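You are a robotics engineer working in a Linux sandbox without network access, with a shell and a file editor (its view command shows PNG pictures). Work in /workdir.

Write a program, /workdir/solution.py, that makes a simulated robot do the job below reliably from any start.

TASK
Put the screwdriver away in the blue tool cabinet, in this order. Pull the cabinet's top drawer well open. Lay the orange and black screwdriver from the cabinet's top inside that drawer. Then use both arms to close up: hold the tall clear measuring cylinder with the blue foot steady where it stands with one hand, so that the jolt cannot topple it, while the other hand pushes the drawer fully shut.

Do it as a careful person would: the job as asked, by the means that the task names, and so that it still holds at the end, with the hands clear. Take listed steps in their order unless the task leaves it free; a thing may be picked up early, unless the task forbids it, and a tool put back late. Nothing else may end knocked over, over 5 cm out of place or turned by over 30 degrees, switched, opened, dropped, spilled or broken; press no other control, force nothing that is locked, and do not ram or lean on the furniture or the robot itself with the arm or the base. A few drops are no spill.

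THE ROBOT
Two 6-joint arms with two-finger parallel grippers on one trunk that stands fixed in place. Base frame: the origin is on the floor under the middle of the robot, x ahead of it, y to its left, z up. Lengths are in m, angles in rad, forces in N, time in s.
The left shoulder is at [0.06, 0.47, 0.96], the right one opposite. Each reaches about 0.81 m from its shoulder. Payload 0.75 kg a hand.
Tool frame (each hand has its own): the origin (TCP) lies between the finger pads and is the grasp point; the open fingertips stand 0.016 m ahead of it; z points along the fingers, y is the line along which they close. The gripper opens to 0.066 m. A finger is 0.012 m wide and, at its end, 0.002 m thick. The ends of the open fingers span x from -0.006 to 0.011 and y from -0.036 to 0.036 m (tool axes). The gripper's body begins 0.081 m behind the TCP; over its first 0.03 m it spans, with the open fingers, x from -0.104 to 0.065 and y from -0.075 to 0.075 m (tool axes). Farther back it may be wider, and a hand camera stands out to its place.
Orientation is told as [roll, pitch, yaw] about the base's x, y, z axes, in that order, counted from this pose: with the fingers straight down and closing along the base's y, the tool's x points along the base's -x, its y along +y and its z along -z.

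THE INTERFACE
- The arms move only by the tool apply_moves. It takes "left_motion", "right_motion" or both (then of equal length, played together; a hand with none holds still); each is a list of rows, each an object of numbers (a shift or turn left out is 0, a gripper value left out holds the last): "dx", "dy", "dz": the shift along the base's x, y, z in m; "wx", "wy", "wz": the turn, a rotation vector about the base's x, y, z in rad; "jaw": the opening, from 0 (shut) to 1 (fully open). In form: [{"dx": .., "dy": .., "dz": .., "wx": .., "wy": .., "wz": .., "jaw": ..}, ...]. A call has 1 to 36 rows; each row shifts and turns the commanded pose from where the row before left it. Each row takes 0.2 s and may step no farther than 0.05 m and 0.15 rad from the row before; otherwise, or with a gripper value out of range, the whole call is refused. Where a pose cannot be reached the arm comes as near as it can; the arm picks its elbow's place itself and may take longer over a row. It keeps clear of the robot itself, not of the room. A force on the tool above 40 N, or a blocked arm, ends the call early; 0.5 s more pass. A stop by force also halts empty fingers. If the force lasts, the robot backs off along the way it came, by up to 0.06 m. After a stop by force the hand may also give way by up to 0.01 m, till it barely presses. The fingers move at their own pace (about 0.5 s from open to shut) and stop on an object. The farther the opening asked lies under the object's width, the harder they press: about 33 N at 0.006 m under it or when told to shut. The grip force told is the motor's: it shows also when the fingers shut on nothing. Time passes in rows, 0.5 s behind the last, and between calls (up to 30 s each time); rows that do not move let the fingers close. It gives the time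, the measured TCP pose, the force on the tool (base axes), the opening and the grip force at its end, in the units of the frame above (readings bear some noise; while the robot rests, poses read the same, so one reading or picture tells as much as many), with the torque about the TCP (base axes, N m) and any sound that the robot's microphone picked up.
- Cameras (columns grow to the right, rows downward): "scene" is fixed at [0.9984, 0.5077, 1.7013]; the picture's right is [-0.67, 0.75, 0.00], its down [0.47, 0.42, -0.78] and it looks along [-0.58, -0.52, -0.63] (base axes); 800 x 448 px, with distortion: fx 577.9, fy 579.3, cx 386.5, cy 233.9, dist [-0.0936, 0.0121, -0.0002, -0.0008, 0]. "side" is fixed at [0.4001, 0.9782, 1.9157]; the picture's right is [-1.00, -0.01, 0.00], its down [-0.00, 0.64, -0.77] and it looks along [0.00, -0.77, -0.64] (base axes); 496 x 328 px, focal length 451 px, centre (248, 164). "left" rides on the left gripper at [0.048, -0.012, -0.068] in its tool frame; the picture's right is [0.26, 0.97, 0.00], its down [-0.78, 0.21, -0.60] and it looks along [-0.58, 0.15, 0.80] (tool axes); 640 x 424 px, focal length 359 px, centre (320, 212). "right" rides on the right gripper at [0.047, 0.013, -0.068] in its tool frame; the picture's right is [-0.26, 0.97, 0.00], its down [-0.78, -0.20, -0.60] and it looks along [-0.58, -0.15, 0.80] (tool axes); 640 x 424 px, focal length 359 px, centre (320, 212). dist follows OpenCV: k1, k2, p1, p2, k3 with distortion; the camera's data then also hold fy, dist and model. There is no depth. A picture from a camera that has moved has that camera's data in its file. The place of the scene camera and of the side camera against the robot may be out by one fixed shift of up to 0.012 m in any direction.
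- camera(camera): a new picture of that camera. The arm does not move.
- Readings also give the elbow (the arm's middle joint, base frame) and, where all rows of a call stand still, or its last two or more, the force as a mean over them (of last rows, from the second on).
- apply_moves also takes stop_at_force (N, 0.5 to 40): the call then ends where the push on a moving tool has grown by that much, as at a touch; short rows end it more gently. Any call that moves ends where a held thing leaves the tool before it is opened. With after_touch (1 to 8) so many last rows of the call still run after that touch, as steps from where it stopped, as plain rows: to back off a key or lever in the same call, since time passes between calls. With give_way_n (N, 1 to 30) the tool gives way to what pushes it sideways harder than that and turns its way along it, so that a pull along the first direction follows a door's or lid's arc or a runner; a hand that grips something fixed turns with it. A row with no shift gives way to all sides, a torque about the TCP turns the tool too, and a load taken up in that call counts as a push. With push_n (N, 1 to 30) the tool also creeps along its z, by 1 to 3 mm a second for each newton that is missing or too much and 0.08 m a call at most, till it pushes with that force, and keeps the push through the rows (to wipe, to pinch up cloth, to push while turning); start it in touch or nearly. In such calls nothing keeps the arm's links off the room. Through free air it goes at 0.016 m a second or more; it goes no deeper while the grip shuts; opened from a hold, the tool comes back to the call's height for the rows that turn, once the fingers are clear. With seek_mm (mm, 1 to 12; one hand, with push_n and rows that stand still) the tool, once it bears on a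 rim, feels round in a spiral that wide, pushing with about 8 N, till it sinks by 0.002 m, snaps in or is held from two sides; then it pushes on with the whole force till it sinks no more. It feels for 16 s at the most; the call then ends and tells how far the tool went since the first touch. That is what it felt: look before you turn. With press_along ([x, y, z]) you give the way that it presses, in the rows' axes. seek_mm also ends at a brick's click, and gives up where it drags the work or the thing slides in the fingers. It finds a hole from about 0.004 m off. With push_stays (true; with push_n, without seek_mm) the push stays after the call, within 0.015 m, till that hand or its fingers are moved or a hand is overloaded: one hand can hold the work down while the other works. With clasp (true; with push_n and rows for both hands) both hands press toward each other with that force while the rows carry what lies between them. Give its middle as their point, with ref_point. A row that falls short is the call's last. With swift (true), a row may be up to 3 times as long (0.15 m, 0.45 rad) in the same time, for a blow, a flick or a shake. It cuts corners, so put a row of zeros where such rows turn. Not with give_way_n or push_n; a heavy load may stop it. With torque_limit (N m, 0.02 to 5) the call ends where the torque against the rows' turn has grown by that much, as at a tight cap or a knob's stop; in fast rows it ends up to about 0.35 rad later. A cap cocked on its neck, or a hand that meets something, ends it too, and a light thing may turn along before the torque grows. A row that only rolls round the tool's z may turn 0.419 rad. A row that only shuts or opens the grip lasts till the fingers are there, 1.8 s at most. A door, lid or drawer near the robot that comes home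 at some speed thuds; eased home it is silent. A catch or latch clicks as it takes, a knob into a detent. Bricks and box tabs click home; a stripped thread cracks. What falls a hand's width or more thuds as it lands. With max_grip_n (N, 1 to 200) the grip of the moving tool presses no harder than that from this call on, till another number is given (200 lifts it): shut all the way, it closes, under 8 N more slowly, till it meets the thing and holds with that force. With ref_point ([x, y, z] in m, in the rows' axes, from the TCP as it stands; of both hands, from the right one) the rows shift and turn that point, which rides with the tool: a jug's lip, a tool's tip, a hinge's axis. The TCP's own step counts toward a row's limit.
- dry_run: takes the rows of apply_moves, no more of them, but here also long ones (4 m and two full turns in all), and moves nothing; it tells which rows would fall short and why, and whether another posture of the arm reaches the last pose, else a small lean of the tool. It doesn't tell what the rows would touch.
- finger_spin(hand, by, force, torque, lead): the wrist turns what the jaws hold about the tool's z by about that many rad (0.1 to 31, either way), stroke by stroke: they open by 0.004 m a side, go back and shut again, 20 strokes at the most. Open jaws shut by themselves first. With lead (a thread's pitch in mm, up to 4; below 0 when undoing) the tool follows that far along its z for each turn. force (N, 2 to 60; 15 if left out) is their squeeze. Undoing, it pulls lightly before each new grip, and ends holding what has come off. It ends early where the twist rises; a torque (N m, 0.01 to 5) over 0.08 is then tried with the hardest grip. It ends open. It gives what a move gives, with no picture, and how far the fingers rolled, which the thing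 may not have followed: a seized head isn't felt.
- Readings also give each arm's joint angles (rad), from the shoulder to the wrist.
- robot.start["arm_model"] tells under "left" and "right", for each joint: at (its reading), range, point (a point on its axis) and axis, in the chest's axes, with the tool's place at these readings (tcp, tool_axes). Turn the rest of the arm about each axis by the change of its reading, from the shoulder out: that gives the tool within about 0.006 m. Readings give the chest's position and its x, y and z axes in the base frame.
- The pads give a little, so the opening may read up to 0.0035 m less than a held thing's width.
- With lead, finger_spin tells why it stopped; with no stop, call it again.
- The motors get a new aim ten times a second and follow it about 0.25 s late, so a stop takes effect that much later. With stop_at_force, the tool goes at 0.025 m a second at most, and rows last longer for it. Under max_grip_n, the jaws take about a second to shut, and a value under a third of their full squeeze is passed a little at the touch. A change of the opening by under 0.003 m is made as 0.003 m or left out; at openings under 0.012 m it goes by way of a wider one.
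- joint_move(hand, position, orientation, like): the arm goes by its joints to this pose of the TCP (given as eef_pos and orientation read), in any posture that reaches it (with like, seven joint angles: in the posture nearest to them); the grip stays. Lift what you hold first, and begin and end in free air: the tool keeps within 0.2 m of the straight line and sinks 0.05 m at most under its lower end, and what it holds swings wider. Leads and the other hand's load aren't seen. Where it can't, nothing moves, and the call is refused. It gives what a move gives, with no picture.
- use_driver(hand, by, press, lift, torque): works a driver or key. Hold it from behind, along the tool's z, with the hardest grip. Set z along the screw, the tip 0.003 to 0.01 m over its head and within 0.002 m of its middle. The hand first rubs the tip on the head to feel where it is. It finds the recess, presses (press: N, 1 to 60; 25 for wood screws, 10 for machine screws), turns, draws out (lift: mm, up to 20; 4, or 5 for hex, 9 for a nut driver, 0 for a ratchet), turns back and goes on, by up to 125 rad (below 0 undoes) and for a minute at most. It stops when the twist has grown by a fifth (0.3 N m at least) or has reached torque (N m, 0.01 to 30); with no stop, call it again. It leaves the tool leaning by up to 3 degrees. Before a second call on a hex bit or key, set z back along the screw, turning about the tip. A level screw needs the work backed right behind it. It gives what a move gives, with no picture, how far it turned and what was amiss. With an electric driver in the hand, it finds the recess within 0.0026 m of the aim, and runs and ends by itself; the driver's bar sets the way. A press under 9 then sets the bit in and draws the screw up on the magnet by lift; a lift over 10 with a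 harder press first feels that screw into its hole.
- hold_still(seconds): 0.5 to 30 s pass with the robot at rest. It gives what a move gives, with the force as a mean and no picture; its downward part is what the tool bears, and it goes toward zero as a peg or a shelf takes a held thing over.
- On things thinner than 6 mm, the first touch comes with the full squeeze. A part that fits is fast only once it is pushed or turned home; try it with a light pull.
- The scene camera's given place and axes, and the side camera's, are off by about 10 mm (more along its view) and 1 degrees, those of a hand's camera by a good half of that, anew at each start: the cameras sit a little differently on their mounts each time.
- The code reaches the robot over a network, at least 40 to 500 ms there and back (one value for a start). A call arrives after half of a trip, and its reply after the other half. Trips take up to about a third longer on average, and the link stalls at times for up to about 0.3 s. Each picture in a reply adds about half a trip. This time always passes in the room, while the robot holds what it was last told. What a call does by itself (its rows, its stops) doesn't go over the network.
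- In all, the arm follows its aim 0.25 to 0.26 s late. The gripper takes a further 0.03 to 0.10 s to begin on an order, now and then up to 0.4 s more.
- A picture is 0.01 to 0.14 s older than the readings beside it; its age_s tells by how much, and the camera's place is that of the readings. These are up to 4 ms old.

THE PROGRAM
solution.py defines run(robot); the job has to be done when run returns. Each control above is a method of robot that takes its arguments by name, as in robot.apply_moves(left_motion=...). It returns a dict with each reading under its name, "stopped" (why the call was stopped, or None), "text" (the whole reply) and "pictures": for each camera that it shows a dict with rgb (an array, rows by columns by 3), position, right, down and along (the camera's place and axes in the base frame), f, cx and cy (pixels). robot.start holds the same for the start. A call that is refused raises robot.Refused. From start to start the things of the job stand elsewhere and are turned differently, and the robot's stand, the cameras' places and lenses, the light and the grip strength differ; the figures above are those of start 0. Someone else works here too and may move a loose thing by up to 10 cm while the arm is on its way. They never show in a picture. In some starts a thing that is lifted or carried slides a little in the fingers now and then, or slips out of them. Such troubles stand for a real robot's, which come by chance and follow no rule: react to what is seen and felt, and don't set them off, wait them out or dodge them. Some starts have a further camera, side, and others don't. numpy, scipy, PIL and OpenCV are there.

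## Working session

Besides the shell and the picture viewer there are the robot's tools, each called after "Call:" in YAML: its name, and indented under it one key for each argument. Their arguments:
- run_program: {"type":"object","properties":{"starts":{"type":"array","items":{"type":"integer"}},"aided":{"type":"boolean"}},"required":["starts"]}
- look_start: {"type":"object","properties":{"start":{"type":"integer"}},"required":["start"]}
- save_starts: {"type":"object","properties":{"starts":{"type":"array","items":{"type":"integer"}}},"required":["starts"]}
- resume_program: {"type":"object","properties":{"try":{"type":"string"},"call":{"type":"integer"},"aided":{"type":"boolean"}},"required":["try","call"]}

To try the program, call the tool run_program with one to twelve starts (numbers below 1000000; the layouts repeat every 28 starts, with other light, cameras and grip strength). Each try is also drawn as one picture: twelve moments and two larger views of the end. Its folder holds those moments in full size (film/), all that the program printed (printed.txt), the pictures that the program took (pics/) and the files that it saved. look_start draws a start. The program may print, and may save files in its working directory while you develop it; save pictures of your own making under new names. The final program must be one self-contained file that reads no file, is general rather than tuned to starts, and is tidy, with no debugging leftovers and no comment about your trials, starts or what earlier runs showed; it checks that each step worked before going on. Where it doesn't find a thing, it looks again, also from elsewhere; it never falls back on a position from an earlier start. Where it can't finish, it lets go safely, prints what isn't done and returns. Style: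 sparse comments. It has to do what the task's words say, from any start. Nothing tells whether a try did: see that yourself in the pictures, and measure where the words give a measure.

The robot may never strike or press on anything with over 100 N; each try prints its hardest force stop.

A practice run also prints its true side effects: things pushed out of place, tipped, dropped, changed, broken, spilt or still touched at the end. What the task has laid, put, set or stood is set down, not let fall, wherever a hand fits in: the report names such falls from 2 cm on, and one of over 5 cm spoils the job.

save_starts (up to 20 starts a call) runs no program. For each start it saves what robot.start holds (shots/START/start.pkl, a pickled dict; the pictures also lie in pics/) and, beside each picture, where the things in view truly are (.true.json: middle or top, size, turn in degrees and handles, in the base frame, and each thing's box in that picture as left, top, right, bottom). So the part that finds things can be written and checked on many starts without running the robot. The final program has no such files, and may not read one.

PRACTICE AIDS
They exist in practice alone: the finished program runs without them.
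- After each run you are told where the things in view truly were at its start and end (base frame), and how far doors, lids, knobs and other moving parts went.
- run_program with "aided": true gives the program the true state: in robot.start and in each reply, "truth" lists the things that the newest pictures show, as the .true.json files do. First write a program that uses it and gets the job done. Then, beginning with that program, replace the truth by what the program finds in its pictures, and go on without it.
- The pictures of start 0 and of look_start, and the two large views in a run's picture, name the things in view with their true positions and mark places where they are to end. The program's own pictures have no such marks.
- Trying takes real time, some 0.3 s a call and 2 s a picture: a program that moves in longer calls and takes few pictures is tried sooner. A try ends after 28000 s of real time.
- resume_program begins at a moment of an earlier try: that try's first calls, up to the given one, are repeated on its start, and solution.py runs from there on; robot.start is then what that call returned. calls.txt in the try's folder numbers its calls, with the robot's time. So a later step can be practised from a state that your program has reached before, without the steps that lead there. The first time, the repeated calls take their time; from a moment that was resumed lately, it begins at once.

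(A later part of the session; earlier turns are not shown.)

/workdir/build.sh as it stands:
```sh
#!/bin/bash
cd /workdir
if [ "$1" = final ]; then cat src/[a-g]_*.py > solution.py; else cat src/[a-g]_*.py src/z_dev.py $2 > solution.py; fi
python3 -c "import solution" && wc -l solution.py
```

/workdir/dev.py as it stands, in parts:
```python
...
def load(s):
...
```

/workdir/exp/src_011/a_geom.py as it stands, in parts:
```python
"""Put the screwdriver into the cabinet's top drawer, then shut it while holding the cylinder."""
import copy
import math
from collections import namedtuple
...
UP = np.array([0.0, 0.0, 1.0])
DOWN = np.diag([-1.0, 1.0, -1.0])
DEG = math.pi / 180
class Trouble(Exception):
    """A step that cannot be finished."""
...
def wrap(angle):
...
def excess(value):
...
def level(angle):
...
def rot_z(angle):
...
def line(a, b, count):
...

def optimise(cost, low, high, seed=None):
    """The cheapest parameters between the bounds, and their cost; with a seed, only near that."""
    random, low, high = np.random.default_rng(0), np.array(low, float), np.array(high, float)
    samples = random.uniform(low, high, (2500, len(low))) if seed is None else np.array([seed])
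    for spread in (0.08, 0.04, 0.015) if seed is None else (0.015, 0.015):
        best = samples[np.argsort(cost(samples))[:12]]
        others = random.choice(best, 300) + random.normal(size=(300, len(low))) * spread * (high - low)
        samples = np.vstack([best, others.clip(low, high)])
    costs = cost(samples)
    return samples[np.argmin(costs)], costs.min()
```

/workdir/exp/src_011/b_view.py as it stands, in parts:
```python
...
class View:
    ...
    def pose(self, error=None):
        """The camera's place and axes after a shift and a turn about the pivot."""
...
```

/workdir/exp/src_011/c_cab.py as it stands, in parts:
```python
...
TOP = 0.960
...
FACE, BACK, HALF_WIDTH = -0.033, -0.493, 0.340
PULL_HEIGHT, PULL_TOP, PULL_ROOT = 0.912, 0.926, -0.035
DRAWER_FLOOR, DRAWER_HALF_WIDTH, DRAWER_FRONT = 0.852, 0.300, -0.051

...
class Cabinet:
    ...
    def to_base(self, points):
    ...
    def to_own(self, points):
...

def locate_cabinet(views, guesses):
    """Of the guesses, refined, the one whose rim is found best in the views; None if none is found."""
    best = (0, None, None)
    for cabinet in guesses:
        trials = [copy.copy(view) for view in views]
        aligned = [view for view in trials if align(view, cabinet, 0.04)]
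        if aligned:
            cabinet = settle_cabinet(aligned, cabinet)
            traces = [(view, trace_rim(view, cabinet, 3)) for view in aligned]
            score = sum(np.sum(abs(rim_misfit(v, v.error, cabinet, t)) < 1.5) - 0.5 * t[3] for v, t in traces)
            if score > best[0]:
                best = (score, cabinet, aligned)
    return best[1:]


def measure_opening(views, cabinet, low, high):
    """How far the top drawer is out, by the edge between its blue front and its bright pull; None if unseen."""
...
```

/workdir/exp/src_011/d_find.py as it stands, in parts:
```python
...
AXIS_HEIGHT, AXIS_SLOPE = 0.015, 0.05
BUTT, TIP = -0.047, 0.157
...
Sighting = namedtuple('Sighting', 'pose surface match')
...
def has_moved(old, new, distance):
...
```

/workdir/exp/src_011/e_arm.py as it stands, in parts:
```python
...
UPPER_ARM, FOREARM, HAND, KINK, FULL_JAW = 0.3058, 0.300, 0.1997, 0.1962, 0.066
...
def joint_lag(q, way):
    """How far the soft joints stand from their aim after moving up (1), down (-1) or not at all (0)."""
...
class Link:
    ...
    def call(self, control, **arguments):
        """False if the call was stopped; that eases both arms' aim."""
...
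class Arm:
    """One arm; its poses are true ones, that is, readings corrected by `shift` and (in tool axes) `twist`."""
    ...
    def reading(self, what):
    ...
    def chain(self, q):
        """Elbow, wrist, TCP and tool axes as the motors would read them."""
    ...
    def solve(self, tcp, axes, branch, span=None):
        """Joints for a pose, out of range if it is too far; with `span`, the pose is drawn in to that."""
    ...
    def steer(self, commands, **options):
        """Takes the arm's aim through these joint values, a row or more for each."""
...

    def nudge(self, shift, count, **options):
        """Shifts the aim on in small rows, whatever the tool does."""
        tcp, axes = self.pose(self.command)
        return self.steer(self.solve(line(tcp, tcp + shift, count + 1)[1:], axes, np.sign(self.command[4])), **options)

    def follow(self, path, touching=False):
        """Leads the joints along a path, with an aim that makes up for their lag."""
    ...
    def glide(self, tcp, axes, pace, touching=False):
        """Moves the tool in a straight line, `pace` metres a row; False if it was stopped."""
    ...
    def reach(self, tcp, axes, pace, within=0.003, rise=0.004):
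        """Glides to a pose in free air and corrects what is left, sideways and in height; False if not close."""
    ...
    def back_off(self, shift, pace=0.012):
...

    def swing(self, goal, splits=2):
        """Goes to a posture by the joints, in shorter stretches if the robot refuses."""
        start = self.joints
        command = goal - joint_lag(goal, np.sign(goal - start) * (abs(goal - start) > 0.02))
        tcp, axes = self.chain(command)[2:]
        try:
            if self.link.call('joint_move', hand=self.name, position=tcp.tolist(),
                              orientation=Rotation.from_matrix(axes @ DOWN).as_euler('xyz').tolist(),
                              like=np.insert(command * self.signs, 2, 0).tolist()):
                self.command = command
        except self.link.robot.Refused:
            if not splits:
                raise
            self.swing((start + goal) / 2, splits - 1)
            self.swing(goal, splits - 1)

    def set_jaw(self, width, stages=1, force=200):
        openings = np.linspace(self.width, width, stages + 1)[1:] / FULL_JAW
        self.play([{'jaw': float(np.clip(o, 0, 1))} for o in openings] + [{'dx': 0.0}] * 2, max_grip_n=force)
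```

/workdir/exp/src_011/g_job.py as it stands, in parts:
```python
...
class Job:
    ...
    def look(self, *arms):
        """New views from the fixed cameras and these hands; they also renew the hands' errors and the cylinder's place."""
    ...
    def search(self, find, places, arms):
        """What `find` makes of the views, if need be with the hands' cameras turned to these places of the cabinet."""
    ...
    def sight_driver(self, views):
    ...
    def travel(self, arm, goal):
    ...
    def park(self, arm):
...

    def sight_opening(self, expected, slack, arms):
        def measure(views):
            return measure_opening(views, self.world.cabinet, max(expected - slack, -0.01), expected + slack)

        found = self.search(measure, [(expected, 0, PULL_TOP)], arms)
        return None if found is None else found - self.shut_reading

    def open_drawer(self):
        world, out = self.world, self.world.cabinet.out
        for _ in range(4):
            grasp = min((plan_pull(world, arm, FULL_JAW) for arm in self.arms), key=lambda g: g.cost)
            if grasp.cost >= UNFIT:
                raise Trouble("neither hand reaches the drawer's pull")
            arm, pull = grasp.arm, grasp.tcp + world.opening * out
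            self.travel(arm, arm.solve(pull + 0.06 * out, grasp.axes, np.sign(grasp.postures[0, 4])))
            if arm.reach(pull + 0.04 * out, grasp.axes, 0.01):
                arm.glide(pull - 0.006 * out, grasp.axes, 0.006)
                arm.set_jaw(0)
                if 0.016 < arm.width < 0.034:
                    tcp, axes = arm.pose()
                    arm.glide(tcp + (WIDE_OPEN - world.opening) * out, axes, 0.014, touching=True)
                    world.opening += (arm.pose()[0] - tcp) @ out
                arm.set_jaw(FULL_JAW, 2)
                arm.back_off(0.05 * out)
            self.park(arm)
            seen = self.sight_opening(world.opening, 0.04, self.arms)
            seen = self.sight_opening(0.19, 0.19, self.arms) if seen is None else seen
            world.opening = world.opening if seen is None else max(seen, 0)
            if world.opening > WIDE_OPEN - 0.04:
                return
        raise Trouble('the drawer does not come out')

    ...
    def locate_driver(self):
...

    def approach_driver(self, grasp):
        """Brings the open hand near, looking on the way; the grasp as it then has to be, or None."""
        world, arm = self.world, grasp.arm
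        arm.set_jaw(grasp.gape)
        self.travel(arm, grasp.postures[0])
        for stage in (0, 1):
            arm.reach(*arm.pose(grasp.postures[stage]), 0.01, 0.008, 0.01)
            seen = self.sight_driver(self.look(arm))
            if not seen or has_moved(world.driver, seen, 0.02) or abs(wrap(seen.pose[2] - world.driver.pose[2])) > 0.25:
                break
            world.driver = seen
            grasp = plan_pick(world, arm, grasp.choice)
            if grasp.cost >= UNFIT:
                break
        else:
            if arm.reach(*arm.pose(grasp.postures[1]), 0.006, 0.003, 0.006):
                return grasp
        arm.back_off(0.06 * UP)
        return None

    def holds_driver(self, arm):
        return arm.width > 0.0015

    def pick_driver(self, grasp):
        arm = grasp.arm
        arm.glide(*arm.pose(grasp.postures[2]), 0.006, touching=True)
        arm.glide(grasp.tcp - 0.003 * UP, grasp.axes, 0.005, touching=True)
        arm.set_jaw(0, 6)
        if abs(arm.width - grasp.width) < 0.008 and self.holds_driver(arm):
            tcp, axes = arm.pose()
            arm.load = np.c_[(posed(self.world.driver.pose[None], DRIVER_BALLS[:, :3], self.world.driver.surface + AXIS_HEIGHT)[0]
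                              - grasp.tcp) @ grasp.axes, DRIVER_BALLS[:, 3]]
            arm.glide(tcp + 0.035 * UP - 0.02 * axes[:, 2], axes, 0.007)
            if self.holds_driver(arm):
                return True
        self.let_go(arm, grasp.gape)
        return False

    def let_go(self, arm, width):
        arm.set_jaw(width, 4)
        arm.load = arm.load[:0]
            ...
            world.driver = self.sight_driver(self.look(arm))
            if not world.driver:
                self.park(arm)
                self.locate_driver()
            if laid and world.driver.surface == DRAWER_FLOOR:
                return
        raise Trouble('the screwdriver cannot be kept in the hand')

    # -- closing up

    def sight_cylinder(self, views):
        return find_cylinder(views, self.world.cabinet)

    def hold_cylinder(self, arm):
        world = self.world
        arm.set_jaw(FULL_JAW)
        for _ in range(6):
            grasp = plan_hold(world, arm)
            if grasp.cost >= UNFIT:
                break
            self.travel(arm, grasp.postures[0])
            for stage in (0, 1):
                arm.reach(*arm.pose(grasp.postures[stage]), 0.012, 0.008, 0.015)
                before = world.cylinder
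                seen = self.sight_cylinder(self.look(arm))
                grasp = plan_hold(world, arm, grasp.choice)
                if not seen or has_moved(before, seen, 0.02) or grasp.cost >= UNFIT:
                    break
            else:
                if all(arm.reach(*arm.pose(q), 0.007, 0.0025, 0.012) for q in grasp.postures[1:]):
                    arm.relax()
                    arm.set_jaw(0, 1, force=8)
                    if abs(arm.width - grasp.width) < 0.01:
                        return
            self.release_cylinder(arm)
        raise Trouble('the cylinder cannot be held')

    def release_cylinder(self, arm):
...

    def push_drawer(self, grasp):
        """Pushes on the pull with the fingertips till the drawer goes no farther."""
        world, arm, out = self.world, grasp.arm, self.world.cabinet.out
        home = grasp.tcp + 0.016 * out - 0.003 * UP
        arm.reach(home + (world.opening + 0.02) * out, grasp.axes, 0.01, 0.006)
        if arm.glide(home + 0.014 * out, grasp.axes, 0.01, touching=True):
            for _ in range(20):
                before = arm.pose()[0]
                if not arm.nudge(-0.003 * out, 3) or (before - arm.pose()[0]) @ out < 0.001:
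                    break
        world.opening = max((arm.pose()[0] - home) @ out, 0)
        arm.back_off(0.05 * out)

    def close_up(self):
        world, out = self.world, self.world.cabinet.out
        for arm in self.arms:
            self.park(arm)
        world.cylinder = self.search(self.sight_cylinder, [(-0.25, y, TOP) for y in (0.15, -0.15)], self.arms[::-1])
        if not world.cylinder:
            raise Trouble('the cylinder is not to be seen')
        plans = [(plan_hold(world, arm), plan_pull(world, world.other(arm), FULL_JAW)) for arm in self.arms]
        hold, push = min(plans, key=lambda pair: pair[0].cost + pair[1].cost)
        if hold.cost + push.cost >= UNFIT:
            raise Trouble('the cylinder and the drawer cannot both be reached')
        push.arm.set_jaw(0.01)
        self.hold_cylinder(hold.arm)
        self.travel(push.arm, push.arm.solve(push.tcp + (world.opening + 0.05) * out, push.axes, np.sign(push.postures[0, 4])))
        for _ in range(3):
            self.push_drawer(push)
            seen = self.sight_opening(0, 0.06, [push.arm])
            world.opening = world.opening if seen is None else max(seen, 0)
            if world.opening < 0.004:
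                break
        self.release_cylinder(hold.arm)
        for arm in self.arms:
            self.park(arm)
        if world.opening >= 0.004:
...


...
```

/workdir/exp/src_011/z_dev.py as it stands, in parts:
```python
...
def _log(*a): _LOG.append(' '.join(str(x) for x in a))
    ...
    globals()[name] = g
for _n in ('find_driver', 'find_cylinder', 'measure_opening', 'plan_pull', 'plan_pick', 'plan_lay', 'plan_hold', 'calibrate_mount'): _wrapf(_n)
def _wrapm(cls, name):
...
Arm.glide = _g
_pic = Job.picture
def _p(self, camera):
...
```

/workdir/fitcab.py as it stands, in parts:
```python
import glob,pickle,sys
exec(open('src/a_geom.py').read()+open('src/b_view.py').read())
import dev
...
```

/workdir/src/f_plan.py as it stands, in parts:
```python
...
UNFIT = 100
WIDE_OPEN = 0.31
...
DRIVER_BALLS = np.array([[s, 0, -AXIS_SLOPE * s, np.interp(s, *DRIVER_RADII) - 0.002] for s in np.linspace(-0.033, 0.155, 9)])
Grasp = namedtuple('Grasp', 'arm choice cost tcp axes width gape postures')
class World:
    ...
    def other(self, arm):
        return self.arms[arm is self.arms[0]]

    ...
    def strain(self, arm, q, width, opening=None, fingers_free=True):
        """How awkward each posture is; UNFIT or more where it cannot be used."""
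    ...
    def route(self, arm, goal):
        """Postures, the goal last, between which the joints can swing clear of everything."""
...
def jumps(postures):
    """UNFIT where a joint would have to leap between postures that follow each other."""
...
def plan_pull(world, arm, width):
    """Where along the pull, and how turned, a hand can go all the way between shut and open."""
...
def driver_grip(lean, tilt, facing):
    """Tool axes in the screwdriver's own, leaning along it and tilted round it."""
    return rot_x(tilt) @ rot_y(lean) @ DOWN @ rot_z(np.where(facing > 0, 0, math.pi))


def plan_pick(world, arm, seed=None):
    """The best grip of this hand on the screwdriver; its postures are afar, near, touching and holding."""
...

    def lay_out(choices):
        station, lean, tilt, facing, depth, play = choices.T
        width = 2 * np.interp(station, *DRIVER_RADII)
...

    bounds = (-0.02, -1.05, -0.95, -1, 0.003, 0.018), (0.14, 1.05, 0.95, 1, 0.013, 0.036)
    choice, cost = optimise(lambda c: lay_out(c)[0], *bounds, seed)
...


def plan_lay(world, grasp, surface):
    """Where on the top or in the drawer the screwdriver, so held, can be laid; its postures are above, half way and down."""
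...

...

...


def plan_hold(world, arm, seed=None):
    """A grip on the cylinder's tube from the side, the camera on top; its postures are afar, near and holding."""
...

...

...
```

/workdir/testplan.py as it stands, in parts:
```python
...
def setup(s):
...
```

```bash
cd /workdir; cat > /tmp/ed.py <<'E'
def sub(f,a,b):
    s=open(f).read(); assert s.count(a)==1,(f,a,s.count(a)); open(f,'w').write(s.replace(a,b))
def cut(f,a,b,new):
    s=open(f).read(); i=s.index(a); j=s.index(b,i) if b else len(s); open(f,'w').write(s[:i]+new+s[j:])
P,J,A='src/f_plan.py','src/g_job.py','src/e_arm.py'
E
python3 - <<'E'
exec(open('/tmp/ed.py').read())
sub(P,"return self.arms[arm is self.arms[0]]","return self.arms[arm.side > 0]")
sub(P,"def plan_pick(world, arm, seed=None):","def plan_pick(world, arm, facing, seed=None):")
sub(P,"station, lean, tilt, facing, depth, play = choices.T","station, lean, tilt, _, depth, play = choices.T")
sub(P,"(-0.02, -1.05, -0.95, -1, 0.003, 0.018), (0.14, 1.05, 0.95, 1, 0.013, 0.036)","(-0.02, -1.05, -0.95, facing, 0.003, 0.018), (0.14, 1.05, 0.95, facing, 0.013, 0.036)")
sub(P,"rot_z(np.where(facing > 0, 0, math.pi))","rot_z(facing)")
cut(P,"def plan_lay","def plan_hold",'''def held_balls(grasp):
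    station, lean, tilt, facing, depth, _ = grasp.choice
    middles = (DRIVER_BALLS[:, :3] - [station, 0, -AXIS_SLOPE * station]) @ driver_grip(lean, tilt, facing) + depth * UP
    return np.c_[middles, DRIVER_BALLS[:, 3]]


def plan_lay(world, grasp, surface, seed=None):
    """Where on the top or in the drawer the screwdriver, so held, can be laid; its postures are above, half way and down."""
    arm, cabinet, (station, lean, _, facing, depth, _) = copy.copy(grasp.arm), world.cabinet, grasp.choice
    arm.load = held_balls(grasp)
    back, front, height = (BACK, FACE, 0.016) if surface == TOP else (FACE, world.opening + DRAWER_FRONT, 0.15)

    def lay_out(choices):
        x, y, yaw, tilt = choices.T
        axes = rot_z(yaw) @ driver_grip(lean, tilt, facing)
        handle = cabinet.to_base(np.c_[x, y, np.full(len(x), surface + AXIS_HEIGHT - AXIS_SLOPE * station)])
        tcp = handle + station * level(yaw) - depth * axes[..., 2]
        q = np.array([arm.solve(tcp + rise * UP, axes, 1, span) for rise, span in ((height, 0.598), (height / 2, 0.6), (0.002, None))])
        cost = np.max([world.strain(arm, p, w) for p, w in zip(q, (grasp.gape, grasp.gape, grasp.width))], 0) + jumps(q)
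        ends = cabinet.to_own([handle + s * level(yaw) for s in (BUTT, TIP)])
        room = np.min([ends[..., 0] - back, front - ends[..., 0], DRAWER_HALF_WIDTH - abs(ends[..., 1])], axis=(0, 1))
        cost += UNFIT * (room < 0.025) + (excess(0.08 - room) / 0.035) ** 2 + (tilt / 0.4) ** 2
        cost += (excess(np.linalg.norm(handle - arm.shoulder, axis=1) - 0.62) / 0.06) ** 2
        return cost + 0.3 * abs(q[0] - grasp.postures[-1]) @ [1, 1, 0.5, 0.5, 0.5, 0.5], tcp, axes, q

    choice, cost = optimise(lambda c: lay_out(c)[0], (back, -0.28, -3.6, -0.8), (front, 0.28, 3.6, 0.8), seed)
    _, tcp, axes, q = lay_out(choice[None])
    return Grasp(grasp.arm, choice, cost, tcp[0], axes[0], grasp.width, grasp.gape, q[:, 0])


def plan_transfer(world, may_shift):
    """Cost, grip, surface and lay; a grip too weak for the way into the drawer only shifts the screwdriver on the top."""
    plans = [(UNFIT, None, None, None)]
    grasps = [plan_pick(world, arm, facing) for arm in world.arms for facing in (0, math.pi)]
    for grasp in sorted(grasps, key=lambda g: g.cost):
        station, depth = grasp.choice[[0, 4]]
        weakness = min((excess(depth - 0.008) / 0.001) ** 2 + (excess(station - 0.085) / 0.015) ** 2, 20)
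        for surface, extra in ((DRAWER_FLOOR, weakness), (TOP, 2 if may_shift and world.driver.surface == TOP else UNFIT)):
            if grasp.cost + extra < min(plan[0] for plan in plans):
                lay = plan_lay(world, grasp, surface)
                plans.append((grasp.cost + extra + lay.cost, grasp, surface, lay))
    return min(plans, key=lambda plan: plan[0])


''')
E
cat > /tmp/t1.py <<'E'
import sys; sys.path.insert(0,'/workdir')
from testplan import *
f=lambda g:f'{g.arm.name[0]} {g.cost:4.1f} s {g.choice[0]:.3f} a {g.choice[1]/DEG:3.0f} b {g.choice[2]/DEG:3.0f} f {g.choice[3]:.0f} d {g.choice[4]*1000:4.1f}'
def go(w):
    out=''; t0=time.time()
    for k in range(3):
        cost,g,surface,l=plan_transfer(w,k<2)
        if not g: return False,out+' NONE'
        out+=f(g)+f' lay {l.cost:.1f}'
        if surface!=TOP: return True,out+f' {time.time()-t0:.1f}s'
        p=w.driver.pose; h=w.cabinet.to_base([*l.choice[:2],0]); out+=f' top moved {math.dist(h[:2],p[:2]):.2f} turn {wrap(l.choice[2]-p[2])/DEG:.0f} tilt {l.choice[3]/DEG:.0f} -> '
        w.driver=Sighting(np.r_[h[:2],l.choice[2]],TOP,1)
if __name__=='__main__':
  for s in range(28):
    w,arms=setup(s); w.opening=WIDE_OPEN
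    print(f'{s:2d}',go(w)[1])
E
python3 /tmp/t1.py
```

```text
 0 r  1.6 s -0.018 a -27 b  -2 f 0 d  5.1 lay 0.2 0.3s
 1 r  0.2 s 0.005 a   2 b  -6 f 0 d  5.4 lay 0.3 0.3s
 2 r  3.8 s 0.075 a   5 b -42 f 3 d  4.5 lay 1.5 0.3s
 3 r  2.2 s -0.020 a -37 b  12 f 3 d  5.1 lay 0.3 0.2s
 4 r  1.3 s 0.015 a  38 b  13 f 0 d  4.5 lay 0.6 0.3s
 5 r  0.4 s 0.006 a  27 b   6 f 3 d  5.3 lay 0.2 0.4s
 6 r  1.4 s 0.011 a  38 b -11 f 0 d  4.5 lay 0.4 0.3s
 7 r  1.5 s -0.004 a -30 b -14 f 0 d  8.0 lay 0.2 0.3s
 8 r  0.6 s 0.005 a  38 b  -4 f 3 d  5.1 lay 0.9 0.4s
 9 l  5.6 s 0.076 a   6 b  39 f 3 d  6.9 lay 0.3 0.4s
10 r  5.1 s 0.077 a -16 b -47 f 3 d  6.1 lay 0.5 0.4s
11 r  0.9 s 0.005 a  36 b  18 f 0 d  4.4 lay 0.3 0.3s
12 r  2.3 s -0.002 a  26 b -32 f 0 d  8.1 lay 1.3 0.3s
13 r  1.0 s 0.005 a  29 b  20 f 0 d  5.2 lay 0.4 0.4s
14 r  4.4 s 0.076 a  33 b -39 f 0 d  5.9 lay 0.8 0.3s
15 r  1.1 s 0.009 a -36 b   2 f 0 d  7.3 lay 1.0 0.4s
16 l  0.7 s 0.006 a -30 b  16 f 3 d  4.7 lay 0.3 0.3s
17 l  1.1 s 0.005 a -35 b -21 f 3 d  5.5 lay 0.3 0.3s
18 r  0.2 s 0.005 a -22 b  -2 f 0 d  4.3 lay 0.2 0.3s
19 r  0.2 s 0.006 a -23 b  -2 f 0 d  4.5 lay 0.1 0.3s
20 r  0.2 s 0.005 a   3 b   8 f 3 d  3.3 lay 0.5 0.4s
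21 r  0.3 s 0.005 a -29 b  -3 f 0 d  4.4 lay 0.2 0.3s
22 r  1.1 s 0.007 a   9 b -22 f 0 d  6.7 lay 0.4 0.3s
23 r  0.6 s 0.007 a  33 b   3 f 3 d  5.1 lay 0.3 0.4s
24 r  4.2 s 0.076 a  38 b   8 f 3 d  9.2 lay 0.7 0.4s
25 r  1.7 s 0.006 a -17 b  -0 f 0 d  5.1 lay 0.2 0.4s
26 r  4.1 s 0.075 a  -7 b -44 f 3 d  5.2 lay 1.8 0.4s
27 r  0.2 s 0.006 a  21 b  -1 f 3 d  3.7 lay 0.4 0.3s
```

```bash
cd /workdir; cat > /tmp/t4.py <<'E'
import sys; sys.path.insert(0,'/tmp'); sys.path.insert(0,'/workdir')
from t1 import *
r=np.random.default_rng(0); n=bad=shift=0
for s in range(28):
    w,arms=setup(s); w.opening=WIDE_OPEN; p=w.driver.pose.copy(); k=0
    while k<8:
        q=p+np.r_[r.uniform(.06,.1)*level(r.uniform(0,6.3))[:2],r.normal()*.05]
        pts=np.r_[q[:2],0]+np.linspace(BUTT,TIP,10)[:,None]*level(q[2]); o=w.cabinet.to_own(pts)
        if o[:,0].max()>FACE-.02 or abs(o[:,1]).max()>.31 or np.linalg.norm(pts[:,:2]-w.cylinder.pose[:2],axis=1).min()<.065: continue
        k+=1; n+=1; w.driver=Sighting(q,TOP,1); ok,out=go(w); shift+='top' in out
        if not ok or 'top' in out: print(s,w.cabinet.to_own([*q[:2],0])[:2],o[-1,:2],f'{min(math.dist(x[:2],a.shoulder[:2]) for a in arms for x in pts):.2f}',out)
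        bad+=not ok
print(n,bad,shift)
E
python3 /tmp/t4.py
```

```text
0 [-0.11  0.09] [-0.11 -0.06] 0.67 r  6.9 s -0.020 a -38 b -32 f 0 d 12.2 lay 1.5 top moved 0.10 turn 1 tilt -11 -> r  1.4 s -0.015 a -20 b  -4 f 0 d  4.4 lay 0.3 0.8s
2 [-0.26 -0.03] [-0.1  -0.01] 0.69 l  8.1 s 0.098 a  52 b  11 f 3 d 11.7 lay 6.3 top moved 0.19 turn 74 tilt 24 -> l  3.5 s 0.076 a  10 b  35 f 0 d  4.7 lay 0.3 0.9s
2 [-0.3  -0.02] [-0.14 -0.02] 0.73  NONE
2 [-0.32 -0.01] [-0.17 -0.02] 0.75  NONE
3 [-0.08 -0.09] [-0.08 -0.24] 0.74  NONE
3 [-0.07 -0.09] [-0.06 -0.25] 0.75  NONE
7 [-0.21  0.12] [-0.21 -0.04] 0.65 r  6.0 s -0.009 a -27 b -31 f 0 d 11.6 lay 0.4 top moved 0.10 turn -32 tilt -1 -> r  0.6 s 0.005 a -28 b  -2 f 0 d  4.6 lay 0.3 0.7s
7 [-0.21  0.12] [-0.19 -0.03] 0.65 r  6.8 s -0.016 a -22 b -31 f 0 d 10.3 lay 0.4 top moved 0.11 turn -29 tilt -3 -> r  0.5 s 0.001 a -27 b  -5 f 0 d  4.7 lay 0.3 0.7s
9 [-0.14 -0.05] [-0.12  0.1 ] 0.69 r 12.3 s 0.120 a  45 b  31 f 3 d 12.9 lay 3.3 top moved 0.16 turn 7 tilt 4 -> r  3.9 s 0.077 a  23 b  19 f 3 d  8.7 lay 1.5 1.0s
9 [-0.15 -0.05] [-0.13  0.11] 0.69 r 12.1 s 0.111 a  46 b  33 f 3 d 12.8 lay 3.7 top moved 0.15 turn -2 tilt -8 -> r  3.4 s 0.015 a  39 b  28 f 0 d  7.2 lay 1.9 0.8s
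10 [-0.23 -0.  ] [-0.13 -0.12] 0.73  NONE
10 [-0.19 -0.03] [-0.07 -0.13] 0.74  NONE
10 [-0.29  0.06] [-0.18 -0.06] 0.71 r  6.0 s -0.020 a -38 b -44 f 3 d  9.9 lay 0.5 top moved 0.13 turn -26 tilt -6 -> r  1.2 s -0.005 a -38 b  -3 f 3 d  4.3 lay 0.5 0.6s
10 [-0.18 -0.03] [-0.08 -0.15] 0.74 r  8.2 s -0.009 a -21 b -52 f 3 d 12.7 lay 0.9 top moved 0.15 turn -41 tilt -5 -> r  0.5 s 0.006 a -24 b  -3 f 0 d  4.3 lay 0.2 0.6s
13 [-0.14  0.03] [-0.29  0.08] 0.69 r  3.3 s -0.010 a   4 b  39 f 0 d  9.9 lay 0.4 top moved 0.16 turn 4 tilt 4 -> r  0.3 s 0.005 a  -2 b  11 f 0 d  4.2 lay 0.4 0.8s
13 [-0.15  0.02] [-0.3   0.07] 0.70 r  3.9 s -0.006 a   8 b  42 f 0 d 10.5 lay 0.5 top moved 0.19 turn 12 tilt 3 -> r  0.2 s 0.005 a  -6 b   7 f 0 d  4.0 lay 0.4 0.8s
13 [-0.15  0.03] [-0.3   0.09] 0.69 r  3.6 s -0.015 a  12 b  41 f 0 d  9.9 lay 0.7 top moved 0.21 turn 20 tilt -5 -> r  0.2 s 0.006 a  -8 b   1 f 3 d  3.6 lay 0.3 0.8s
13 [-0.12  0.04] [-0.27  0.09] 0.67 r  2.9 s 0.001 a  -8 b  36 f 3 d  9.8 lay 0.6 top moved 0.17 turn 11 tilt 5 -> r  0.3 s 0.005 a  -7 b   8 f 3 d  4.3 lay 0.3 0.8s
14 [-0.36 -0.03] [-0.21  0.02] 0.76  NONE
14 [-0.42  0.01] [-0.27  0.06] 0.74 r 10.0 s 0.140 a  37 b -43 f 0 d  8.9 lay 0.5 top moved 0.23 turn -8 tilt 3 -> r  0.6 s 0.006 a  29 b -12 f 0 d  4.3 lay 0.6 0.8s
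15 [-0.11  0.1 ] [-0.19 -0.03] 0.71 r  4.0 s -0.018 a -47 b  20 f 0 d  9.6 lay 1.0 top moved 0.12 turn -23 tilt 2 -> r  1.6 s -0.011 a -39 b   6 f 0 d  6.6 lay 1.4 0.9s
15 [-0.12  0.1 ] [-0.2  -0.04] 0.71 r  3.7 s -0.020 a -47 b  19 f 0 d  9.4 lay 1.1 top moved 0.09 turn 3 tilt 4 -> r  0.9 s 0.011 a -41 b  -0 f 0 d  6.4 lay 0.9 0.7s
16 [-0.16 -0.08] [-0.27  0.03] 0.70 l  3.8 s -0.010 a -25 b  41 f 3 d 10.0 lay 1.6 top moved 0.19 turn -3 tilt 17 -> l  0.9 s 0.006 a -32 b  18 f 3 d  5.0 lay 0.4 0.8s
22 [-0.19  0.07] [-0.08 -0.04] 0.65 r  2.8 s -0.003 a  -4 b -34 f 0 d  9.5 lay 0.4 top moved 0.13 turn -44 tilt -5 -> r  0.1 s 0.005 a -12 b  -6 f 0 d  4.1 lay 0.2 0.6s
22 [-0.17  0.06] [-0.05 -0.05] 0.65 r  3.0 s -0.001 a -13 b -31 f 0 d 10.2 lay 0.3 top moved 0.11 turn -44 tilt -0 -> r  0.5 s 0.004 a -16 b  -7 f 0 d  6.7 lay 0.2 0.7s
24 [-0.14 -0.08] [-0.11  0.07] 0.68 r  7.6 s 0.100 a  49 b   6 f 3 d 11.2 lay 2.2 top moved 0.18 turn -14 tilt 1 -> r  2.5 s 0.007 a  37 b  23 f 0 d  6.3 lay 0.6 0.6s
24 [-0.17 -0.07] [-0.14  0.09] 0.67 r  7.8 s 0.091 a  48 b  13 f 3 d 11.3 lay 1.9 top moved 0.17 turn 3 tilt -5 -> r  1.2 s 0.007 a  32 b   8 f 3 d  6.2 lay 0.6 0.6s
24 [-0.1  -0.08] [-0.08  0.08] 0.67 r  6.8 s 0.095 a  47 b  -8 f 3 d 10.7 lay 1.7 top moved 0.17 turn -8 tilt -1 -> r  2.0 s 0.016 a  37 b  21 f 0 d  5.2 lay 0.5 0.6s
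24 [-0.18 -0.05] [-0.13  0.1 ] 0.65 r  6.9 s 0.093 a  44 b  15 f 3 d 10.9 lay 1.6 top moved 0.15 turn 6 tilt 1 -> r  2.0 s 0.005 a  39 b  22 f 0 d  7.0 lay 0.6 0.7s
24 [-0.18 -0.03] [-0.14  0.12] 0.64 r  6.2 s 0.084 a  42 b  27 f 3 d 10.0 lay 1.6 top moved 0.13 turn 3 tilt 6 -> r  1.7 s -0.001 a  35 b  10 f 3 d  6.7 lay 0.6 0.6s
24 [-0.16 -0.08] [-0.13  0.07] 0.68 r  7.9 s 0.107 a  48 b   6 f 3 d 11.3 lay 1.9 top moved 0.18 turn 11 tilt -5 -> r  1.0 s 0.005 a  31 b   6 f 3 d  6.6 lay 0.6 0.7s
24 [-0.18 -0.03] [-0.14  0.12] 0.64 r  6.1 s 0.078 a  45 b  19 f 3 d 10.1 lay 1.6 top moved 0.13 turn 4 tilt 6 -> r  1.8 s 0.003 a  32 b  11 f 3 d  7.1 lay 0.7 0.6s
26 [-0.25  0.08] [-0.1   0.03] 0.76  NONE
26 [-0.24  0.09] [-0.1   0.03] 0.75 r  8.4 s 0.036 a   4 b -54 f 0 d 12.6 lay 3.9 top moved 0.17 turn -31 tilt -24 -> r  0.7 s 0.016 a -11 b -16 f 3 d  5.2 lay 1.4 0.7s
224 8 26
```

```bash
cd /workdir; cat > /tmp/t5.py <<'E'
import sys; sys.path.insert(0,'/tmp'); sys.path.insert(0,'/workdir')
from t1 import *
import testplan
cases=[(2,-.3,-.02),(2,-.32,-.01),(3,-.08,-.09),(3,-.07,-.09),(10,-.23,0),(10,-.19,-.03),(14,-.36,-.03),(26,-.25,.08)]
def opt(cost, low, high, seed=None):
    random, low, high = np.random.default_rng(0), np.array(low, float), np.array(high, float)
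    samples = random.uniform(low, high, (15000, len(low)))
    for spread in (0.15,.1,0.08,.06, 0.04,.03,.02, 0.015,.01,.005):
        best = samples[np.argsort(cost(samples))[:30]]
        others = random.choice(best, 1500) + random.normal(size=(1500, len(low))) * spread * (high - low)
        samples = np.vstack([best, others.clip(low, high)])
    costs = cost(samples)
    return samples[np.argmin(costs)], costs.min()
o0=testplan.optimise
for s,x,y in cases:
    w,arms=setup(s); w.opening=WIDE_OPEN; p=w.driver.pose.copy(); p[:2]=w.cabinet.to_base([x,y,0])[:2]; w.driver=Sighting(p,TOP,1)
    for o in (o0,opt):
        testplan.optimise=o
        g=min((plan_pick(w,a,fa) for a in arms for fa in (0,math.pi)),key=lambda g:g.cost); print(s,f(g),g.postures[:,2])
E
python3 /tmp/t5.py
```

```text
2 r 115.8 s 0.138 a   7 b -54 f 3 d  9.7 [1.14 0.84 0.46 0.53]
2 l 11.1 s 0.132 a  52 b   0 f 3 d 13.0 [1.1  0.81 0.45 0.45]
2 r  9.9 s 0.116 a  11 b -53 f 3 d  8.9 [1.12 0.83 0.45 0.52]
2 r  9.7 s 0.103 a  12 b -54 f 0 d  9.3 [1.13 0.83 0.45 0.52]
3 r 126.9 s -0.020 a -58 b -26 f 0 d 12.4 [1.22 0.88 0.46 0.48]
3 r 124.0 s -0.020 a -57 b -29 f 0 d 13.0 [1.21 0.87 0.45 0.48]
3 r 125.2 s -0.020 a -58 b -22 f 0 d 12.2 [1.21 0.88 0.46 0.48]
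3 r 122.1 s -0.020 a -58 b -22 f 0 d 13.0 [1.2  0.87 0.45 0.48]
10 r 111.9 s 0.004 a -11 b -54 f 3 d 12.3 [1.13 0.84 0.49 0.54]
10 r  7.6 s -0.020 a  -4 b -54 f 0 d 12.6 [1.06 0.79 0.45 0.52]
10 r 108.9 s -0.020 a -22 b -52 f 3 d 11.6 [1.14 0.84 0.47 0.53]
10 r  7.7 s -0.020 a -18 b -53 f 3 d 12.0 [1.13 0.83 0.46 0.53]
14 r 124.2 s 0.139 a  36 b -50 f 3 d 13.0 [1.18 0.86 0.45 0.52]
14 r 118.9 s 0.140 a  34 b -50 f 0 d 13.0 [1.17 0.85 0.45 0.49]
26 r 212.1 s 0.035 a  -2 b -54 f 0 d 12.9 [1.11 0.81 0.4  0.47]
26 r 209.6 s 0.016 a   0 b -54 f 0 d 13.0 [1.12 0.82 0.43 0.47]
```

```bash
cd /workdir; python3 - <<'E'
exec(open('/tmp/ed.py').read())
cut('src/a_geom.py',"\n\ndef optimise",None,'''
def optimise(cost, low, high, seed=None):
    """The cheapest parameters between the bounds, and their cost; with a seed, only near that."""
    random, low, high = np.random.default_rng(0), np.array(low, float), np.array(high, float)
    samples = random.uniform(low, high, (4000, len(low))) if seed is None else np.array([seed])
    for spread in ((0.15, 0.1, 0.07, 0.045, 0.03) if seed is None else ()) + (0.015, 0.015, 0.006):
        best = samples[np.argsort(cost(samples))[:15]]
        others = random.choice(best, 500) + random.normal(size=(500, len(low))) * spread * (high - low)
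        samples = np.vstack([best, others.clip(low, high)])
    costs = cost(samples)
    return samples[np.argmin(costs)], costs.min()
''')
sub(A,'''    def nudge(self''','''    def sink(self, height):
        """Lowers the tool to a height by the shoulder alone, leaning it lightly on what lies in the way."""
        tcp = self.pose()[0]
        command = self.joints - joint_lag(self.joints, np.array([0, 1, 0, 0, 0, 0]))
        command[1] += (tcp[2] - height) / math.dist(tcp[:2], self.shoulder[:2])
        self.steer(line(self.command, command, 5)[1:])

    def nudge(self''')
cut(A,"    def swing(","    def set_jaw",'''    def swing(self, goal, splits=4):
        """Goes to a posture by the joints, in shorter stretches if the robot refuses."""
        start = self.joints
        command = goal - joint_lag(goal, np.sign(goal - start) * (abs(goal - start) > 0.02))
        tcp, axes = self.chain(command)[2:]
        try:
            if self.link.call('joint_move', hand=self.name, position=tcp.tolist(),
                              orientation=Rotation.from_matrix(axes @ DOWN).as_euler('xyz').tolist(),
                              like=np.insert(command * self.signs, 2, 0).tolist()):
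                self.command = command
        except self.link.robot.Refused:
            if splits:
                self.swing((start + goal) / 2, splits - 1)
                self.swing(goal, splits - 1)
            else:
                self.follow(line(start, goal, 5)[1:])

''')
cut(J,"    def approach_driver","    # -- closing up",'''    def approach_driver(self, grasp):
        """Brings the open hand near, looking on the way; the grasp as it then has to be, or None."""
        world, arm = self.world, grasp.arm
        arm.set_jaw(grasp.gape)
        self.travel(arm, grasp.postures[0])
        for stage in (0, 1):
            arm.reach(*arm.pose(grasp.postures[stage]), 0.01, 0.008, 0.01)
            seen = self.sight_driver(self.look(arm))
            if not seen or has_moved(world.driver, seen, 0.02) or abs(wrap(seen.pose[2] - world.driver.pose[2])) > 0.25:
                break
            world.driver = seen
            grasp = plan_pick(world, arm, grasp.choice[3], grasp.choice)
            if grasp.cost >= UNFIT:
                break
        else:
            if arm.reach(*arm.pose(grasp.postures[1]), 0.006, 0.003, 0.006):
                return grasp
        arm.back_off(0.06 * UP - 0.02 * arm.pose()[1][:, 2])
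        return None

    def holds_driver(self, arm):
        return arm.width > 0.0015

    def pick_driver(self, grasp, lift):
        arm = grasp.arm
        arm.glide(*arm.pose(grasp.postures[2]), 0.006, touching=True)
        arm.sink(grasp.tcp[2] - 0.004)
        arm.set_jaw(0, 6)
        if abs(arm.width - grasp.width) < 0.0055 and self.holds_driver(arm):
            arm.load = held_balls(grasp)
            tcp, axes = arm.pose()
            arm.glide(tcp + lift * (UP - 0.5 * axes[:, 2]), axes, 0.007)
            if self.holds_driver(arm):
                return True
        self.let_go(arm, grasp.gape)
        return False

    def let_go(self, arm, width):
        arm.set_jaw(width, 4)
        arm.load = arm.load[:0]
        tcp, axes = arm.pose()
        arm.back_off(0.03 * UP - 0.02 * axes[:, 2], 0.008)
        arm.back_off(max(TOP + 0.06 - arm.pose()[0][2], 0.02) * UP, 0.02)

    def lay_driver(self, lay):
        """Carries the screwdriver to its place and sets it down; False if it is lost on the way."""
        arm = lay.arm
        for goal in self.world.route(arm, lay.postures[0]):
            count = int(abs((goal - arm.joints) * [1.6, 1.6, 1, 0.8, 0.8, 0.6]).max() / 0.06) + 2
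            if self.holds_driver(arm):
                arm.follow(line(arm.joints, goal, count)[1:])
        if self.holds_driver(arm):
            arm.reach(*arm.pose(lay.postures[0]), 0.012, 0.01, 0.015)
        if self.holds_driver(arm):
            arm.glide(lay.tcp + 0.014 * UP, lay.axes, 0.012)
        if self.holds_driver(arm):
            arm.sink(lay.tcp[2] - 0.007)
        held = self.holds_driver(arm)
        self.let_go(arm, lay.gape)
        return held

    def transfer_driver(self, grasp, surface, lay):
        grasp = self.approach_driver(grasp)
        if grasp:
            lay = plan_lay(self.world, grasp, surface, lay.choice)
            if lay.cost < UNFIT:
                return self.pick_driver(grasp, 0.012 if surface == TOP else 0.035) and self.lay_driver(lay)
        return False

    def stow_driver(self):
        world, shifts = self.world, 0
        self.locate_driver()
        for _ in range(12):
            _, grasp, surface, lay = plan_transfer(world, shifts < 2)
            if not grasp:
                break
            self.park(world.other(grasp.arm))
            laid = self.transfer_driver(grasp, surface, lay)
            shifts += laid and surface == TOP
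            world.driver = self.sight_driver(self.look(grasp.arm))
            if not world.driver:
                self.park(grasp.arm)
                self.locate_driver()
            if laid and world.driver.surface == DRAWER_FLOOR:
                return
        if world.driver.surface == TOP:
            raise Trouble('neither hand can take the screwdriver')
        print('The screwdriver slipped into the drawer and could not be laid down anew.')

''')
cut(J,"    def push_drawer","    def close_up",'''    def push_drawer(self, grasp):
        """Pushes on the pull with the fingertips till the drawer goes no farther."""
        world, arm, out = self.world, grasp.arm, self.world.cabinet.out
        home = grasp.tcp + 0.016 * out - 0.003 * UP
        arm.reach(home + (world.opening + 0.02) * out, grasp.axes, 0.01, 0.006)
        if arm.glide(home + 0.012 * out, grasp.axes, 0.01, touching=True):
            running = np.dot(arm.reading('wrist_force'), out)
            for _ in range(30):
                if not arm.nudge(-0.002 * out, 2) or np.dot(arm.reading('wrist_force'), out) > running + 8:
                    break
        world.opening = max((arm.pose()[0] - home) @ out, 0)
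        arm.back_off(0.05 * out)

''')
E
grep -n "let_go(arm, min" exp/src_011/g_job.py
```

```text
233:        self.let_go(arm, min(grasp.width + 0.025, FULL_JAW))
```

```bash
cd /workdir; python3 - <<'E'
exec(open('/tmp/ed.py').read())
sub(J,"        self.let_go(arm, lay.gape)\n","        self.let_go(arm, lay.width + 0.022)\n")
cut(J,"    def sight_opening","    def open_drawer",'''    def check_opening(self, low, high, arms):
        """Renews how far the drawer is out, looking for its front between these bounds; False if it is not there."""
        world = self.world
        found = self.search(lambda views: measure_opening(views, world.cabinet, max(low, -0.01), high),
                            [(world.opening, 0, PULL_TOP)], arms)
        if found is not None:
            world.opening = max(found - self.shut_reading, 0)
        return found is not None

''')
sub(J,'''            seen = self.sight_opening(world.opening, 0.04, self.arms)
            seen = self.sight_opening(0.19, 0.19, self.arms) if seen is None else seen
            world.opening = world.opening if seen is None else max(seen, 0)
''','''            if not self.check_opening(world.opening - 0.04, world.opening + 0.04, self.arms):
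                self.check_opening(-0.01, TRAVEL, self.arms)
''')
cut(J,"    def close_up",None,'''    def shut_drawer(self, push):
        world, arm = self.world, push.arm
        self.travel(arm, arm.solve(push.tcp + (world.opening + 0.05) * world.cabinet.out, push.axes, np.sign(push.postures[0, 4])))
        for _ in range(3):
            self.push_drawer(push)
            self.check_opening(world.opening - 0.04, world.opening + 0.04, [arm])
            if world.opening < 0.004:
                return
        raise Trouble('the drawer does not shut fully')

    def close_up(self):
        world = self.world
        for arm in self.arms:
            self.park(arm)
        self.check_opening(world.opening - 0.1, TRAVEL, self.arms)
        self.locate_cylinder()
        plans = [(plan_hold(world, arm), plan_pull(world, world.other(arm), FULL_JAW)) for arm in self.arms]
        hold, push = min(plans, key=lambda pair: pair[0].cost + pair[1].cost)
        if hold.cost + push.cost >= UNFIT:
            raise Trouble('the cylinder and the drawer cannot both be reached')
        push.arm.set_jaw(0.01)
        self.hold_cylinder(hold.arm)
        try:
            self.shut_drawer(push)
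        finally:
            self.release_cylinder(hold.arm)

    def withdraw(self):
        """Sets down what a hand still holds, and takes the hands clear."""
        for arm in self.arms:
            if len(arm.load):
                arm.sink(self.world.driver.surface + AXIS_HEIGHT)
                self.let_go(arm, FULL_JAW)
            with contextlib.suppress(Trouble):
                self.park(arm)

    def finish(self):
        self.withdraw()
        self.locate_cylinder()


def run(robot):
    job = Job(robot)
    steps = [(job.survey, 'finding the cabinet'), (job.open_drawer, 'opening the drawer'),
             (job.stow_driver, 'laying the screwdriver in it'), (job.close_up, 'shutting it with the cylinder held'),
             (job.finish, 'seeing that the cylinder still stands')]
    for number, (step, _) in enumerate(steps):
        try:
            step()
        except (Trouble, robot.Refused) as trouble:
            print(f'Stopped: {trouble}. Not done: ' + '; '.join(name for _, name in steps[number:]) + '.')
            job.withdraw()
            return
    print('Done: the screwdriver lies in the shut top drawer, and the cylinder stands.')
''')
sub(J,'''    def hold_cylinder(self''','''    def locate_cylinder(self):
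        seen = self.search(self.sight_cylinder, [(-0.25, y, TOP) for y in (0.15, -0.15)], self.arms[::-1])
        if not seen:
            raise Trouble('the cylinder is not seen standing on the cabinet')
        self.world.cylinder = seen

    def hold_cylinder(self''')
sub('src/a_geom.py',"import copy\n","import contextlib\nimport copy\n")
sub('src/c_cab.py',"DRAWER_FLOOR, DRAWER_HALF_WIDTH, DRAWER_FRONT = 0.852, 0.300, -0.051","DRAWER_FLOOR, DRAWER_HALF_WIDTH, DRAWER_FRONT, TRAVEL = 0.852, 0.300, -0.051, 0.38")
sub('src/c_cab.py',"\n\n\n\ndef locate_cabinet","\n\n\ndef locate_cabinet")
sub('src/z_dev.py',"_pic = Job.picture","""_sink = Arm.sink
def _s(self, height):
    z = self.pose()[0][2]; _sink(self, height); _log('        sink from', round((z - height) * 1000, 1), 'to', round((self.pose()[0][2] - height) * 1000, 1))
Arm.sink = _s
_pic = Job.picture""")
sub('src/z_dev.py',"for _n in ('find_driver', 'find_cylinder', 'measure_opening', 'plan_pull', 'plan_pick', 'plan_lay',","for _n in ('find_driver', 'find_cylinder', 'measure_opening', 'plan_pull', 'plan_lay',")
E
./build.sh; python3 - <<'E'
import pickle
print([s for s in range(40) if 'side' not in pickle.load(open(f'/workdir/shots/{s}/start.pkl','rb'))['pictures']])
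E
python3 /tmp/t1.py | cut -c1-150
```

```text
1435 solution.py
[]
 0 r  1.2 s -0.018 a -19 b  -5 f 0 d  5.0 lay 0.3 0.9s
 1 r  0.1 s 0.005 a   1 b  -4 f 0 d  4.7 lay 0.3 0.8s
 2 r  3.6 s 0.075 a  14 b -39 f 0 d  4.0 lay 1.2 1.0s
 3 r  2.2 s -0.020 a -37 b  10 f 3 d  5.6 lay 0.3 0.7s
 4 r  1.1 s 0.016 a  42 b   4 f 3 d  5.7 lay 0.5 0.9s
 5 r  0.3 s 0.005 a  26 b   5 f 3 d  4.8 lay 0.2 0.8s
 6 r  1.1 s 0.016 a  38 b -14 f 0 d  4.3 lay 0.3 0.9s
 7 r  1.2 s 0.004 a -30 b -11 f 0 d  7.0 lay 0.2 0.9s
 8 r  0.5 s 0.006 a  37 b   1 f 3 d  4.0 lay 0.8 1.0s
 9 l  4.7 s 0.075 a  12 b  40 f 0 d  7.2 lay 0.3 1.0s
10 r  3.5 s -0.019 a   0 b -40 f 0 d  8.9 lay 0.4 0.9s
11 r  0.9 s 0.005 a  37 b  17 f 0 d  4.1 lay 0.3 0.7s
12 r  2.1 s 0.004 a  21 b -30 f 0 d  8.0 lay 1.3 1.0s
13 r  0.8 s 0.005 a   0 b  21 f 3 d  6.2 lay 0.4 1.0s
14 r  4.2 s 0.075 a  33 b -39 f 0 d  4.5 lay 0.8 0.9s
15 r  0.6 s 0.005 a -36 b   3 f 0 d  4.6 lay 1.0 1.0s
16 l  0.7 s 0.005 a -28 b  16 f 3 d  4.1 lay 0.3 1.0s
17 l  1.0 s 0.005 a -35 b -19 f 3 d  4.3 lay 0.3 0.9s
18 r  0.2 s 0.005 a -21 b  -3 f 0 d  4.1 lay 0.2 0.9s
19 r  0.2 s 0.005 a -22 b  -1 f 0 d  3.9 lay 0.1 0.8s
20 r  0.2 s 0.005 a   6 b   7 f 3 d  3.6 lay 0.5 1.1s
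21 r  0.3 s 0.005 a -26 b   3 f 0 d  4.2 lay 0.2 0.8s
22 r  1.0 s 0.016 a   3 b -21 f 0 d  6.4 lay 0.4 0.8s
23 r  0.4 s 0.005 a  20 b  11 f 0 d  3.1 lay 0.3 1.0s
24 r  3.5 s 0.075 a  38 b  -1 f 3 d  8.0 lay 0.7 0.8s
25 r  1.1 s -0.002 a -27 b   9 f 0 d  6.0 lay 0.2 0.9s
26 r  4.0 s 0.075 a  -4 b -44 f 0 d  4.4 lay 1.6 1.1s
27 r  0.1 s 0.005 a  21 b   1 f 3 d  4.1 lay 0.3 0.7s
```

```bash
cd /workdir; python3 - <<'E'
exec(open('/tmp/ed.py').read())
sub(P,"weakness = min((excess(depth - 0.008) / 0.001) ** 2 + (excess(station - 0.085) / 0.015) ** 2, 20)","weakness = min(30 * grasp.width * (excess(depth - 0.007) / 0.001) ** 2 + (excess(station - 0.085) / 0.015) ** 2, 20)")
E
./build.sh
```

```text
1435 solution.py
```

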